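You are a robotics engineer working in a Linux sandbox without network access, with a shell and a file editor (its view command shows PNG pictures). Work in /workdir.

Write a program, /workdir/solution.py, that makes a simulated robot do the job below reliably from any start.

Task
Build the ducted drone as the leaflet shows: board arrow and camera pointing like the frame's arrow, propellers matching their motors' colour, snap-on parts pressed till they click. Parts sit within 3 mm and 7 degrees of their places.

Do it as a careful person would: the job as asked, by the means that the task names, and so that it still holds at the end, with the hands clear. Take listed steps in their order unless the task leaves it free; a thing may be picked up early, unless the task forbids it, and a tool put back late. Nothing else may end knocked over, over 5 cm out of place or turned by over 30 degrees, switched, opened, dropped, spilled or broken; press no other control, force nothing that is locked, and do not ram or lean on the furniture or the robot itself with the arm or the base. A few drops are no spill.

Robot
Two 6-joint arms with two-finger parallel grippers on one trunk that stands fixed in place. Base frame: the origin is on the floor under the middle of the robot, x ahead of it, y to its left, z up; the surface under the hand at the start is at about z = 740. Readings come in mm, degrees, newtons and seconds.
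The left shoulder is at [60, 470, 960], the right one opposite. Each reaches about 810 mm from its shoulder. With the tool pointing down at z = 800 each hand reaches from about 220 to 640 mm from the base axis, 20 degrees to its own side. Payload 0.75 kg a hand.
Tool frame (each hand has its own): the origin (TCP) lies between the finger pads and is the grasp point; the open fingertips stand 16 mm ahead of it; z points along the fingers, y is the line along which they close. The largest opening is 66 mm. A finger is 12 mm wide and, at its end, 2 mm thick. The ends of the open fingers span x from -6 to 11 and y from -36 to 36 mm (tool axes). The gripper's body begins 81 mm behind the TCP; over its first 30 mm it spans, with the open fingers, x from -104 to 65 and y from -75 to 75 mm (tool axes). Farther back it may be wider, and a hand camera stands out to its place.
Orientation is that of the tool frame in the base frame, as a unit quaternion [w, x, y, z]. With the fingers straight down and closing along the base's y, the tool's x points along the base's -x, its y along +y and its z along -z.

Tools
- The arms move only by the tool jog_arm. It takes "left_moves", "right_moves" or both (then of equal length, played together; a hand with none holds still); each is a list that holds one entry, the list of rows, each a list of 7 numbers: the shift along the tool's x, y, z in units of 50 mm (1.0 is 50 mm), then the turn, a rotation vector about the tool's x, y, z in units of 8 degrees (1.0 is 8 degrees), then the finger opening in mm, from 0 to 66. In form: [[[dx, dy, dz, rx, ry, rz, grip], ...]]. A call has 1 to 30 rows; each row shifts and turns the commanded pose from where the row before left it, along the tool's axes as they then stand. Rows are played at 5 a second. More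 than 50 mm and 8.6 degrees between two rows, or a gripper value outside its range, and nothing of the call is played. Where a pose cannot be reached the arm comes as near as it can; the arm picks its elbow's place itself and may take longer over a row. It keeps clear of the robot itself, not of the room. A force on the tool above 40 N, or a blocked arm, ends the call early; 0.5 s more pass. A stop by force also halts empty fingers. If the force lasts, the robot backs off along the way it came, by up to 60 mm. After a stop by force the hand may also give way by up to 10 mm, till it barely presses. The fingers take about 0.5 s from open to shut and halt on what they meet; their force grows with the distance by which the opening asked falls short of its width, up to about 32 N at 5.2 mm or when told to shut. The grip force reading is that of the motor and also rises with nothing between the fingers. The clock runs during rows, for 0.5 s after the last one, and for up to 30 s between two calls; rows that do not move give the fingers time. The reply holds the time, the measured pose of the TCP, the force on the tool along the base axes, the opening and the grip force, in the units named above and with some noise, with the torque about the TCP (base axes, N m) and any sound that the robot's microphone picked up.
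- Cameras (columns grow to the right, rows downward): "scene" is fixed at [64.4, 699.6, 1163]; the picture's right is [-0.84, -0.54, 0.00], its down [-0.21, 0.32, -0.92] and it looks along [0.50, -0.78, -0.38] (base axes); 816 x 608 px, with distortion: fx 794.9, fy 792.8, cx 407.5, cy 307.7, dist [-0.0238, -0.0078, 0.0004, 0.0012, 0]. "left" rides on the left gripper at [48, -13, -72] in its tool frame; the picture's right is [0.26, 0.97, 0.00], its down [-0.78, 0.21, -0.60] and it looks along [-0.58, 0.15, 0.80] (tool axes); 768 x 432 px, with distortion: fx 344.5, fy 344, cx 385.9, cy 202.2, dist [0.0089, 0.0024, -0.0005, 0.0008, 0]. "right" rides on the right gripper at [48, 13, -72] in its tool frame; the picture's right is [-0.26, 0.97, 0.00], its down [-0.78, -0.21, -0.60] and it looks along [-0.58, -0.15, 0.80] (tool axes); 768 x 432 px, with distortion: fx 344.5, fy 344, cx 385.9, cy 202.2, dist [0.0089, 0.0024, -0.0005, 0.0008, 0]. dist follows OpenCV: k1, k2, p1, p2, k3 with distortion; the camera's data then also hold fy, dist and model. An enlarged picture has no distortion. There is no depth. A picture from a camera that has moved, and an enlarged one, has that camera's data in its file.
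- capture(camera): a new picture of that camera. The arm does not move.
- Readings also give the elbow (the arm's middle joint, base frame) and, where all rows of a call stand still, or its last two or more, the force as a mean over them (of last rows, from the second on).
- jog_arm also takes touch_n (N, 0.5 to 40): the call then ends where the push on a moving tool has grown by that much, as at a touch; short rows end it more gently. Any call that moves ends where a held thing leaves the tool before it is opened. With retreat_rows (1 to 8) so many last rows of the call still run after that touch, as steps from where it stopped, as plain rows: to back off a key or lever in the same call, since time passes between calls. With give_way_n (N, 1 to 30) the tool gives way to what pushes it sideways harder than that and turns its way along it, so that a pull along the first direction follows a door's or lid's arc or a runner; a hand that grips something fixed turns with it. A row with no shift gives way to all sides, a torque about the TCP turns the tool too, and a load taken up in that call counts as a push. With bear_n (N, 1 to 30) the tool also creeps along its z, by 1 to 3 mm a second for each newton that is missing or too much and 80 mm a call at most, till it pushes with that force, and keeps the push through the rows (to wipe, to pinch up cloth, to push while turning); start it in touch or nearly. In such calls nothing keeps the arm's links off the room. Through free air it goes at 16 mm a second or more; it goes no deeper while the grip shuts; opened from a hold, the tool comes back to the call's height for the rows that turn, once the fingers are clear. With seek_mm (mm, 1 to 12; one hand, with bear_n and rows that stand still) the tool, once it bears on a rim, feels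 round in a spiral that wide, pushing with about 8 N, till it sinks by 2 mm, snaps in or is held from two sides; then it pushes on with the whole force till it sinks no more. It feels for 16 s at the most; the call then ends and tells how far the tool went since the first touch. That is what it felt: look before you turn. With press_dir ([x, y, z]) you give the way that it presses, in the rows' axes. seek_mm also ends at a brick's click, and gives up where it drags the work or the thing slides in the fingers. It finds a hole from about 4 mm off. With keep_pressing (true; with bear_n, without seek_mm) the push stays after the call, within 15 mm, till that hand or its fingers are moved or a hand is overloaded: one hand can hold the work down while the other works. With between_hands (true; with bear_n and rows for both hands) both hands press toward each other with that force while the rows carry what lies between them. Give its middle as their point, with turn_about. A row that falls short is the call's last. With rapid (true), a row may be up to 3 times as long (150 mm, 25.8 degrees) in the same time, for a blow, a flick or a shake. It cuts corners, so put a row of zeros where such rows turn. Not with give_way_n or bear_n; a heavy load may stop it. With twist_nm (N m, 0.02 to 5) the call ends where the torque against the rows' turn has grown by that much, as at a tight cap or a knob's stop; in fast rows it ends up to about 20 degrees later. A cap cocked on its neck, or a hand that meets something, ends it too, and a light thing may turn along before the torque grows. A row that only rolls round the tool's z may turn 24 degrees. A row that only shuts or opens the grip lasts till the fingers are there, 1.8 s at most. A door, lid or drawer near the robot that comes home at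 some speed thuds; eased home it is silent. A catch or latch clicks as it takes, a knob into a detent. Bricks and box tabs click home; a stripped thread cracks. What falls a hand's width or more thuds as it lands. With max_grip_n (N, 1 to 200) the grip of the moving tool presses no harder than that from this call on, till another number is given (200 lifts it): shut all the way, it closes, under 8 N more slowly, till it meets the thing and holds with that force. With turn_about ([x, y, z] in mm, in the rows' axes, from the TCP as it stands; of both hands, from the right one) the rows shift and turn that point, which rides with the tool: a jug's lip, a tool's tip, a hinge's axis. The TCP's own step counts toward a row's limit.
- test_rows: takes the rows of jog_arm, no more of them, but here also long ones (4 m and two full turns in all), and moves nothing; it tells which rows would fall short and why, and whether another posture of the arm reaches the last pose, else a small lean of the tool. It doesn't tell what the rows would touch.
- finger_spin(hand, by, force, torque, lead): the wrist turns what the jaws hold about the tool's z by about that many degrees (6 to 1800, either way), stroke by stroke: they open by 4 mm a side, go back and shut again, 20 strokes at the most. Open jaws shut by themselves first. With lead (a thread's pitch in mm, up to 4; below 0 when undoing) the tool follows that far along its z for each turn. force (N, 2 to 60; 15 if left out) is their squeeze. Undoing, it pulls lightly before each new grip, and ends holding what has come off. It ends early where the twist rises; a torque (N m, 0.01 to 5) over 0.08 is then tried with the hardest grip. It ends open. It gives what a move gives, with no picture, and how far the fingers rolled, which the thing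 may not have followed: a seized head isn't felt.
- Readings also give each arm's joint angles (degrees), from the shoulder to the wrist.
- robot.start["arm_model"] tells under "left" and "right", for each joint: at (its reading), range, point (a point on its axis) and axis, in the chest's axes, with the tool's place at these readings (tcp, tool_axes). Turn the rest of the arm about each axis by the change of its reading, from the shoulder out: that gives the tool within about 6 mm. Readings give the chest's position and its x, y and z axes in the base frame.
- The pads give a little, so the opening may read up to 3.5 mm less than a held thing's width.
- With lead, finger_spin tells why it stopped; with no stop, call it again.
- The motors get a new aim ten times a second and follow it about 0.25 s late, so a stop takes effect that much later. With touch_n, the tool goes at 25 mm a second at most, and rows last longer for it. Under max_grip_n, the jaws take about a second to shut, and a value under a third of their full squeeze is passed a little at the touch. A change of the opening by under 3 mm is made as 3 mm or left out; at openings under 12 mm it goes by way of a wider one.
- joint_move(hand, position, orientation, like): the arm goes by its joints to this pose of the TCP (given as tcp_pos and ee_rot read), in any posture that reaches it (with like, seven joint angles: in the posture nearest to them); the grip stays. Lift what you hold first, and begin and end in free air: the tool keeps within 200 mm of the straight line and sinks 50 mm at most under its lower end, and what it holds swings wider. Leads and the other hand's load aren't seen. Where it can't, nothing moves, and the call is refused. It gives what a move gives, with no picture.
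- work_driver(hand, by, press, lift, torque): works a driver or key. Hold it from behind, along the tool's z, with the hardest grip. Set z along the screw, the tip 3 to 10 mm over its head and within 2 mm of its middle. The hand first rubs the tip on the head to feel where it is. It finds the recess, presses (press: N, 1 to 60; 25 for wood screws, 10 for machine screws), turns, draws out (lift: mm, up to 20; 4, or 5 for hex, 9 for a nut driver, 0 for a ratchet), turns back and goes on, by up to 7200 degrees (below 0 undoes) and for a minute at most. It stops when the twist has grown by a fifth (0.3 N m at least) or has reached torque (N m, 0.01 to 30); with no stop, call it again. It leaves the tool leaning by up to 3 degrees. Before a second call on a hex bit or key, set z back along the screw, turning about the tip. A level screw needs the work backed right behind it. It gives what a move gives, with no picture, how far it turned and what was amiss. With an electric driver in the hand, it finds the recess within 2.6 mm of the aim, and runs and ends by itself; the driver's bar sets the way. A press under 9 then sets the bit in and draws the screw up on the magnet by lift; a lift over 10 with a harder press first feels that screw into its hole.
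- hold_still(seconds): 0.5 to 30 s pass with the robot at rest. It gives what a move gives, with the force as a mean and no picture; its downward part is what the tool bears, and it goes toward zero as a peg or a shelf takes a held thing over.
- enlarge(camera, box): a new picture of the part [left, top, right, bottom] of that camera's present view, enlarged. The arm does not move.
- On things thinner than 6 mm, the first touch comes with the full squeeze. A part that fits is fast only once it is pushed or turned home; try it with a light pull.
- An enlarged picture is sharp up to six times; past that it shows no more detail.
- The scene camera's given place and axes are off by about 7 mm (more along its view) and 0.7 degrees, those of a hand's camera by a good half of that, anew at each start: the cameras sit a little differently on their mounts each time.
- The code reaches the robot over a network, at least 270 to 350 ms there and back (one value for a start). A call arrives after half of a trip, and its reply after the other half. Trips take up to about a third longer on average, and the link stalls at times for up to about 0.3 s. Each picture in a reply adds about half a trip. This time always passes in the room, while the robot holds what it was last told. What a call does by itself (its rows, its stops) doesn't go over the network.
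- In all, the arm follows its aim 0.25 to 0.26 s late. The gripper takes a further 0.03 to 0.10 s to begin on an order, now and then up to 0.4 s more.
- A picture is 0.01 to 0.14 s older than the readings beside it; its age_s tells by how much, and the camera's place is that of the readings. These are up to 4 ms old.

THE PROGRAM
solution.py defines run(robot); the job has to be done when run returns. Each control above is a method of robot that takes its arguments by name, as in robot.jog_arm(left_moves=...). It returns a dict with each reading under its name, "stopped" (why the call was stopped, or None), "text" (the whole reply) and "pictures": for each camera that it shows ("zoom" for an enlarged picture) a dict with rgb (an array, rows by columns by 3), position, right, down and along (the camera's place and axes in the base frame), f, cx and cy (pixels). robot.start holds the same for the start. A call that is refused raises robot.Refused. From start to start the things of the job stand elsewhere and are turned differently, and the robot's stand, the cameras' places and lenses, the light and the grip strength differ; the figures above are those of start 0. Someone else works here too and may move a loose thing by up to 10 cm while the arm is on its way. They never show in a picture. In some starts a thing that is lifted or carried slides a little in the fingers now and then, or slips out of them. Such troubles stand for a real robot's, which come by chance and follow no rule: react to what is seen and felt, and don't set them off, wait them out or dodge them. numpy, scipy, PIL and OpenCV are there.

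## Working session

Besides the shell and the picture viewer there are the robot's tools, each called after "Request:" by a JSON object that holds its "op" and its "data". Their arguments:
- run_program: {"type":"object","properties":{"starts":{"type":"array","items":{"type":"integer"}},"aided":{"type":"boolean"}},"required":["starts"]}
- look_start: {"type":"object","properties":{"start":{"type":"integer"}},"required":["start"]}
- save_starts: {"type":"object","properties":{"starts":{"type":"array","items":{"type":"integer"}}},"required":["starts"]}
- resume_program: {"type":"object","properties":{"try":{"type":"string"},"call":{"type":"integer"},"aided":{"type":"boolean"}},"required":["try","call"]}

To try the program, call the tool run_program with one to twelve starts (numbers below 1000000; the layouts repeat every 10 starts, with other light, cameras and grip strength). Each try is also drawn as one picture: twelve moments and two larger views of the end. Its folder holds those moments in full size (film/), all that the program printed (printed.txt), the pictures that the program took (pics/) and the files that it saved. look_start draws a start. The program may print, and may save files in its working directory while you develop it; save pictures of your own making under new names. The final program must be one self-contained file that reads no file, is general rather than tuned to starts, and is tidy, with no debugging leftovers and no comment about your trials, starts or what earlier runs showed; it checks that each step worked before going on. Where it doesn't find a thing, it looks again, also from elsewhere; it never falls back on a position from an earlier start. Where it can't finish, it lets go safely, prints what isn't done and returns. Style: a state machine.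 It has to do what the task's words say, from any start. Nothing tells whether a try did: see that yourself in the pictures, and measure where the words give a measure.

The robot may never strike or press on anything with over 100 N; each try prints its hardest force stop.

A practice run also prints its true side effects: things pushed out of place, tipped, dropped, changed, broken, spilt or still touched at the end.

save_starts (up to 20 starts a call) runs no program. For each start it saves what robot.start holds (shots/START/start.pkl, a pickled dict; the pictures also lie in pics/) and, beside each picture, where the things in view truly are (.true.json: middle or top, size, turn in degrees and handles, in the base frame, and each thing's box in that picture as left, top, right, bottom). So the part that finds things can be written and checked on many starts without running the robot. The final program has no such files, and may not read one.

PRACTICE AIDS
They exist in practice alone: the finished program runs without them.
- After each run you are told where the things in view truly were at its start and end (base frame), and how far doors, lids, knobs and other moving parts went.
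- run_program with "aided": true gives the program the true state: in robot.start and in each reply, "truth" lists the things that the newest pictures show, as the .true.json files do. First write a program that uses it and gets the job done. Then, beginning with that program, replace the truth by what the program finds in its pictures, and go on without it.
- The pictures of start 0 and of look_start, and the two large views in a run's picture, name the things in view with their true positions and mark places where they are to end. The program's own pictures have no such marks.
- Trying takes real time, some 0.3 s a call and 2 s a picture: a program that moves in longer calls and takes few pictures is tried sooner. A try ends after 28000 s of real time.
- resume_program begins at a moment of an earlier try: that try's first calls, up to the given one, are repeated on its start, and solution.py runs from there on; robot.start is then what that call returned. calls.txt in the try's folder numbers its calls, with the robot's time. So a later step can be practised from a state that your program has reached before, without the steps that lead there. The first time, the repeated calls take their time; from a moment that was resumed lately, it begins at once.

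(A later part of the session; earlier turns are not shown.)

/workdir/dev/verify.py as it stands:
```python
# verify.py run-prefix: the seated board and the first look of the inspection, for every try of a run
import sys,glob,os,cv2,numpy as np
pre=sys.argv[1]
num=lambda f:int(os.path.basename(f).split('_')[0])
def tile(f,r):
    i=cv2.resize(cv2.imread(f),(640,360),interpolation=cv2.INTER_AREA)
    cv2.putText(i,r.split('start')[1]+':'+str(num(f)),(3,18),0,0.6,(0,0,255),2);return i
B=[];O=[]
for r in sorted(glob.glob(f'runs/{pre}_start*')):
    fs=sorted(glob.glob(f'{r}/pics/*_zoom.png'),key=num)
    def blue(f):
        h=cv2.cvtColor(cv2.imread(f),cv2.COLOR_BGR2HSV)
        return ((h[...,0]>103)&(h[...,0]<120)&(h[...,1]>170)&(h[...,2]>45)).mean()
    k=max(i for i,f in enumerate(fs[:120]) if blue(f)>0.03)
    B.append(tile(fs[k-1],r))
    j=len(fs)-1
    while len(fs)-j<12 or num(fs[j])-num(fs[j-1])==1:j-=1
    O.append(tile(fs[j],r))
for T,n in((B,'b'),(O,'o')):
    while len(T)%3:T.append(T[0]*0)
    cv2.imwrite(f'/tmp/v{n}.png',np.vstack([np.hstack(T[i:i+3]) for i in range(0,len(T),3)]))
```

```bash
cd /workdir && sed -i 's/    k=max(i for i,f in enumerate(fs\[:120\]) if blue(f)>0.03)/    b=[blue(f) for f in fs[:120]];k=max(i for i,v in enumerate(b) if v>min(0.03,0.3*max(b)))/' dev/verify.py && python3 dev/verify.py 040 && cmp solution.py runs/040_start300/solution.py && echo same-file
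```

```text
same-file
```

View /tmp/vb.png

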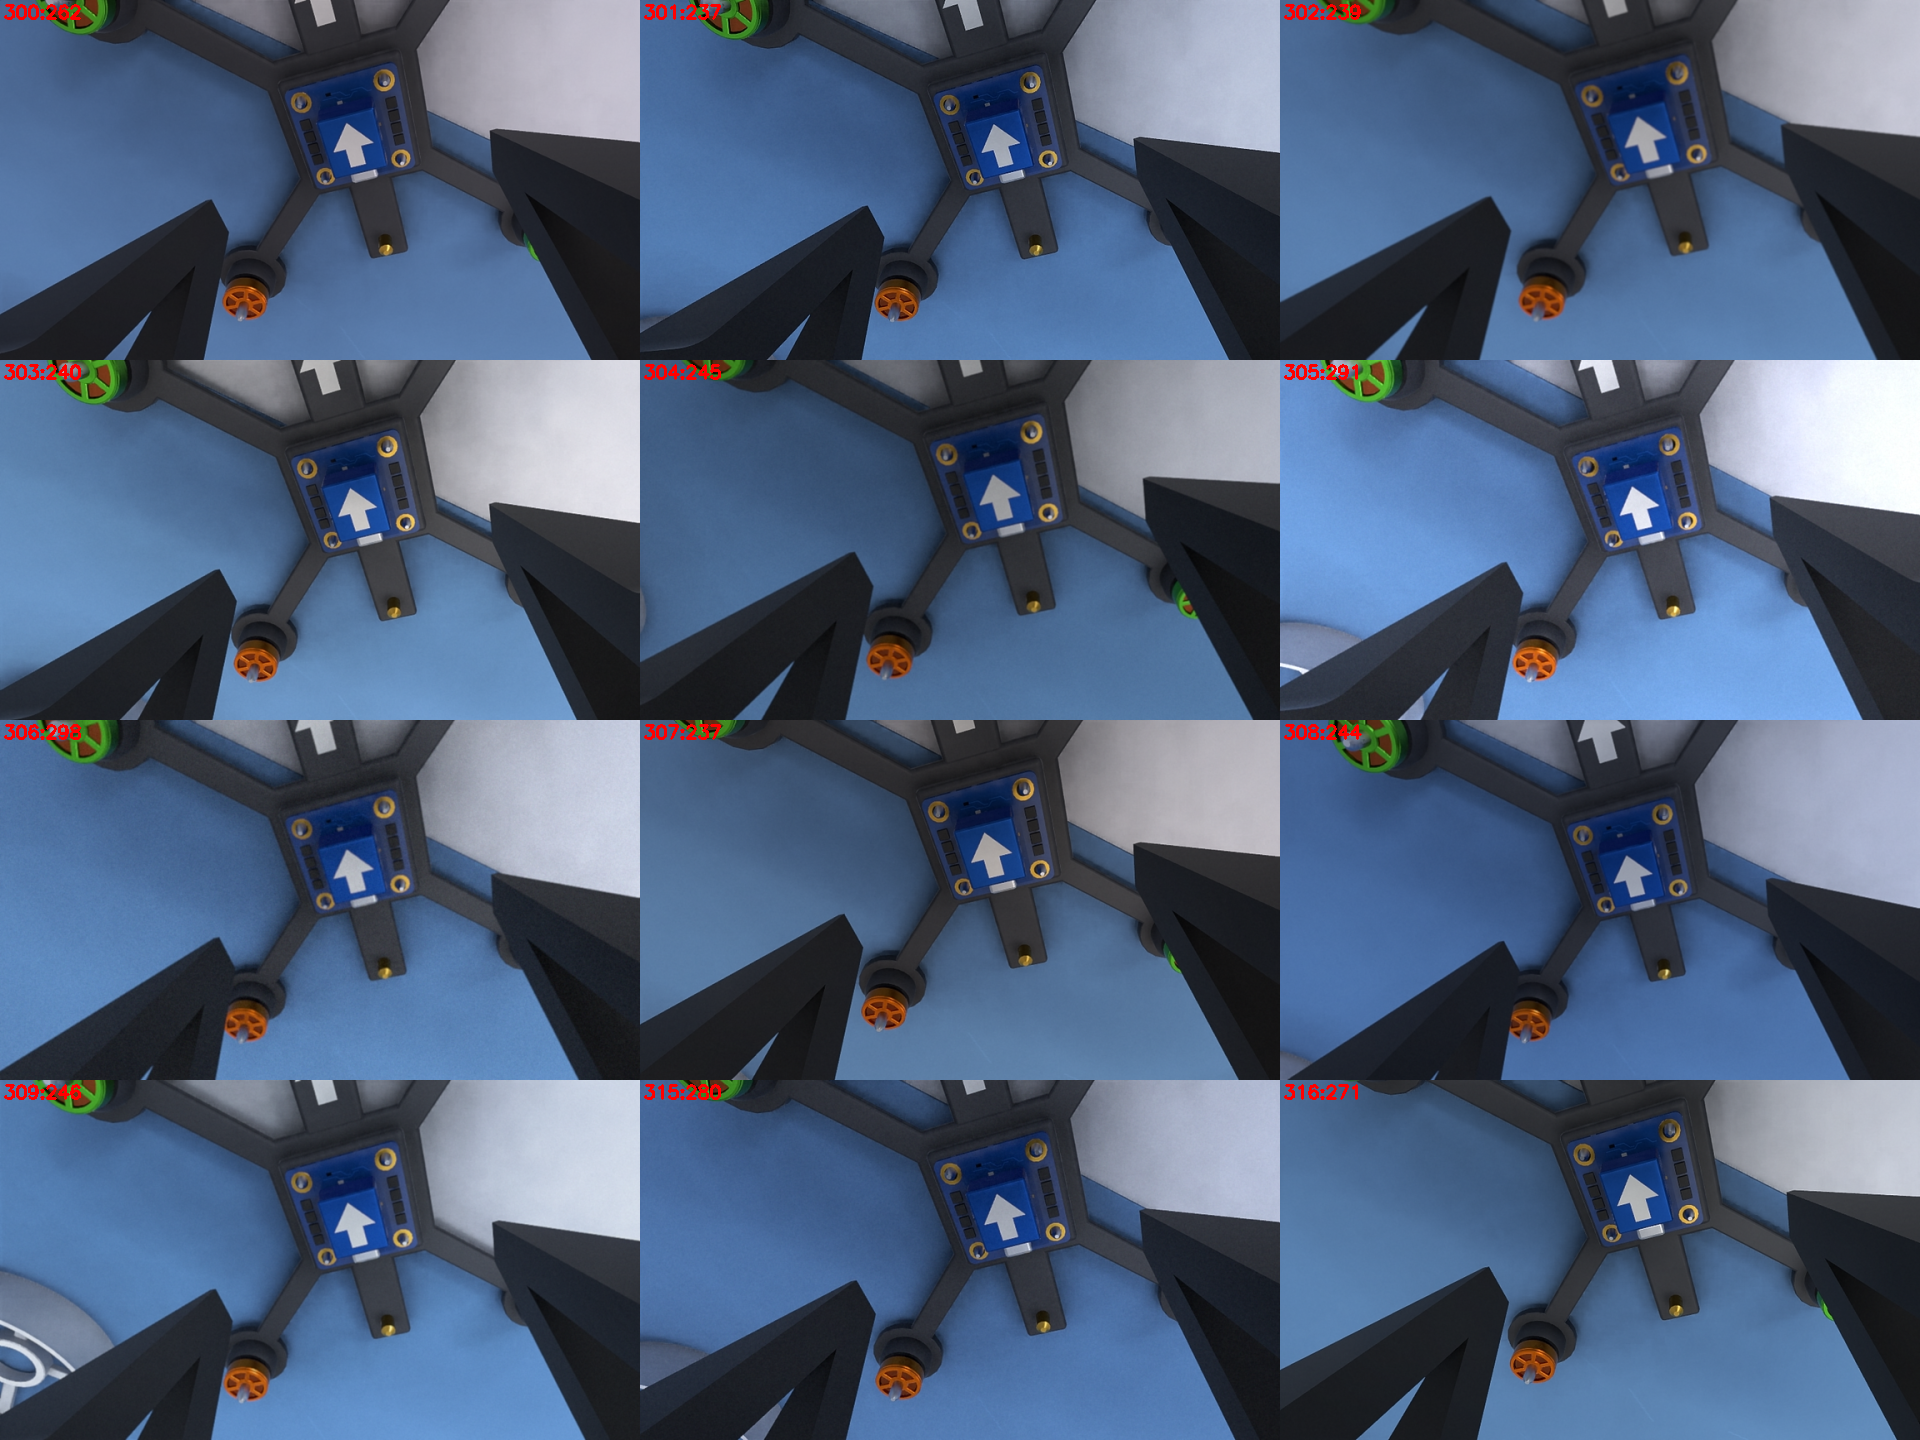

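View /tmp/vo.png

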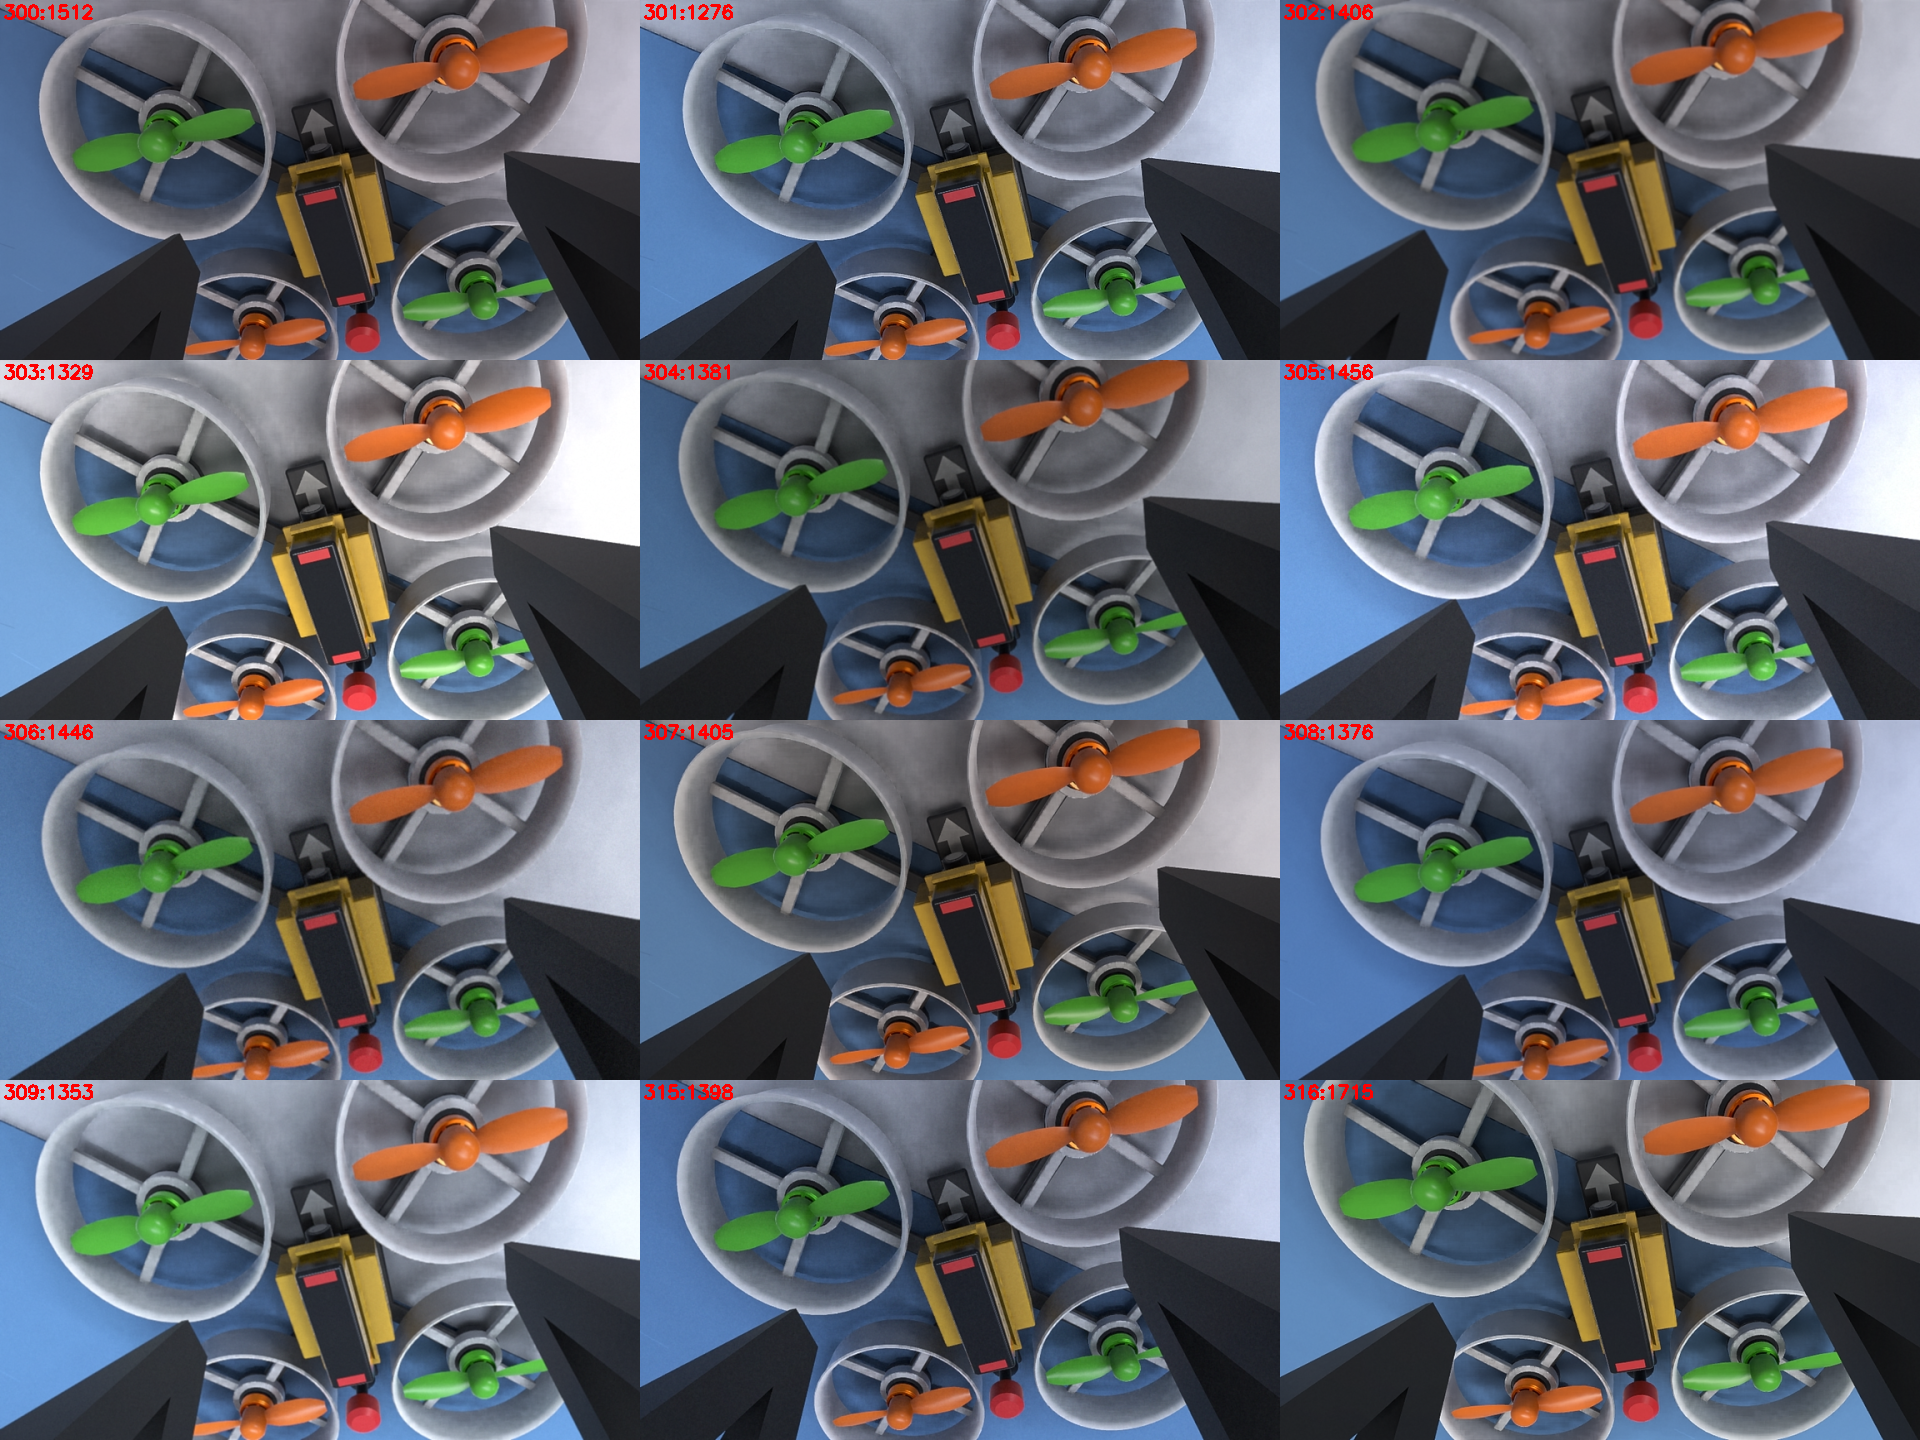

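```bash
cd /workdir && for s in 302 303 304 308 316; do echo "== $s"; grep -v -E "^[0-9]+ [0-9.]+ s (jog_arm|enlarge|joint_move)$" runs/040_start$s/calls.txt | head -5 | cut -c1-200; done
python3 - <<'E'
import glob,os,cv2,numpy as np,re
num=lambda f:int(os.path.basename(f).split('_')[0])
rows=[]
for s in (303,308):
    r=f'runs/040_start{s}';L=open(r+'/calls.txt').read().split('\n')
    enl=[int(l.split()[0]) for l in L if 'enlarge' in l];fs=sorted(glob.glob(r+'/pics/*_zoom.png'),key=num)
    print(s,len(enl),len(fs),[l for l in L if len(l.split())>4][:4])
E
```

```text
== 302
== 303
== 304
== 308
== 316
303 208 208 []
308 210 210 []
```

```bash
cd /workdir && md5sum solution.py dev/solution_040.py runs/040_start*/solution.py && python3 -m py_compile solution.py && echo compiled && grep -nE "open\(|pickle|truth|imwrite|\.save\(" solution.py; grep -il "hardest" runs/040_start*/* 2>/dev/null | head
```

```text
8f5a89c2dd0e5a9bdd9e2fbff38a5b4c  solution.py
8f5a89c2dd0e5a9bdd9e2fbff38a5b4c  dev/solution_040.py
8f5a89c2dd0e5a9bdd9e2fbff38a5b4c  runs/040_start300/solution.py
8f5a89c2dd0e5a9bdd9e2fbff38a5b4c  runs/040_start301/solution.py
8f5a89c2dd0e5a9bdd9e2fbff38a5b4c  runs/040_start302/solution.py
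8f5a89c2dd0e5a9bdd9e2fbff38a5b4c  runs/040_start303/solution.py
8f5a89c2dd0e5a9bdd9e2fbff38a5b4c  runs/040_start304/solution.py
8f5a89c2dd0e5a9bdd9e2fbff38a5b4c  runs/040_start305/solution.py
8f5a89c2dd0e5a9bdd9e2fbff38a5b4c  runs/040_start306/solution.py
8f5a89c2dd0e5a9bdd9e2fbff38a5b4c  runs/040_start307/solution.py
8f5a89c2dd0e5a9bdd9e2fbff38a5b4c  runs/040_start308/solution.py
8f5a89c2dd0e5a9bdd9e2fbff38a5b4c  runs/040_start309/solution.py
8f5a89c2dd0e5a9bdd9e2fbff38a5b4c  runs/040_start315/solution.py
8f5a89c2dd0e5a9bdd9e2fbff38a5b4c  runs/040_start316/solution.py
compiled
```

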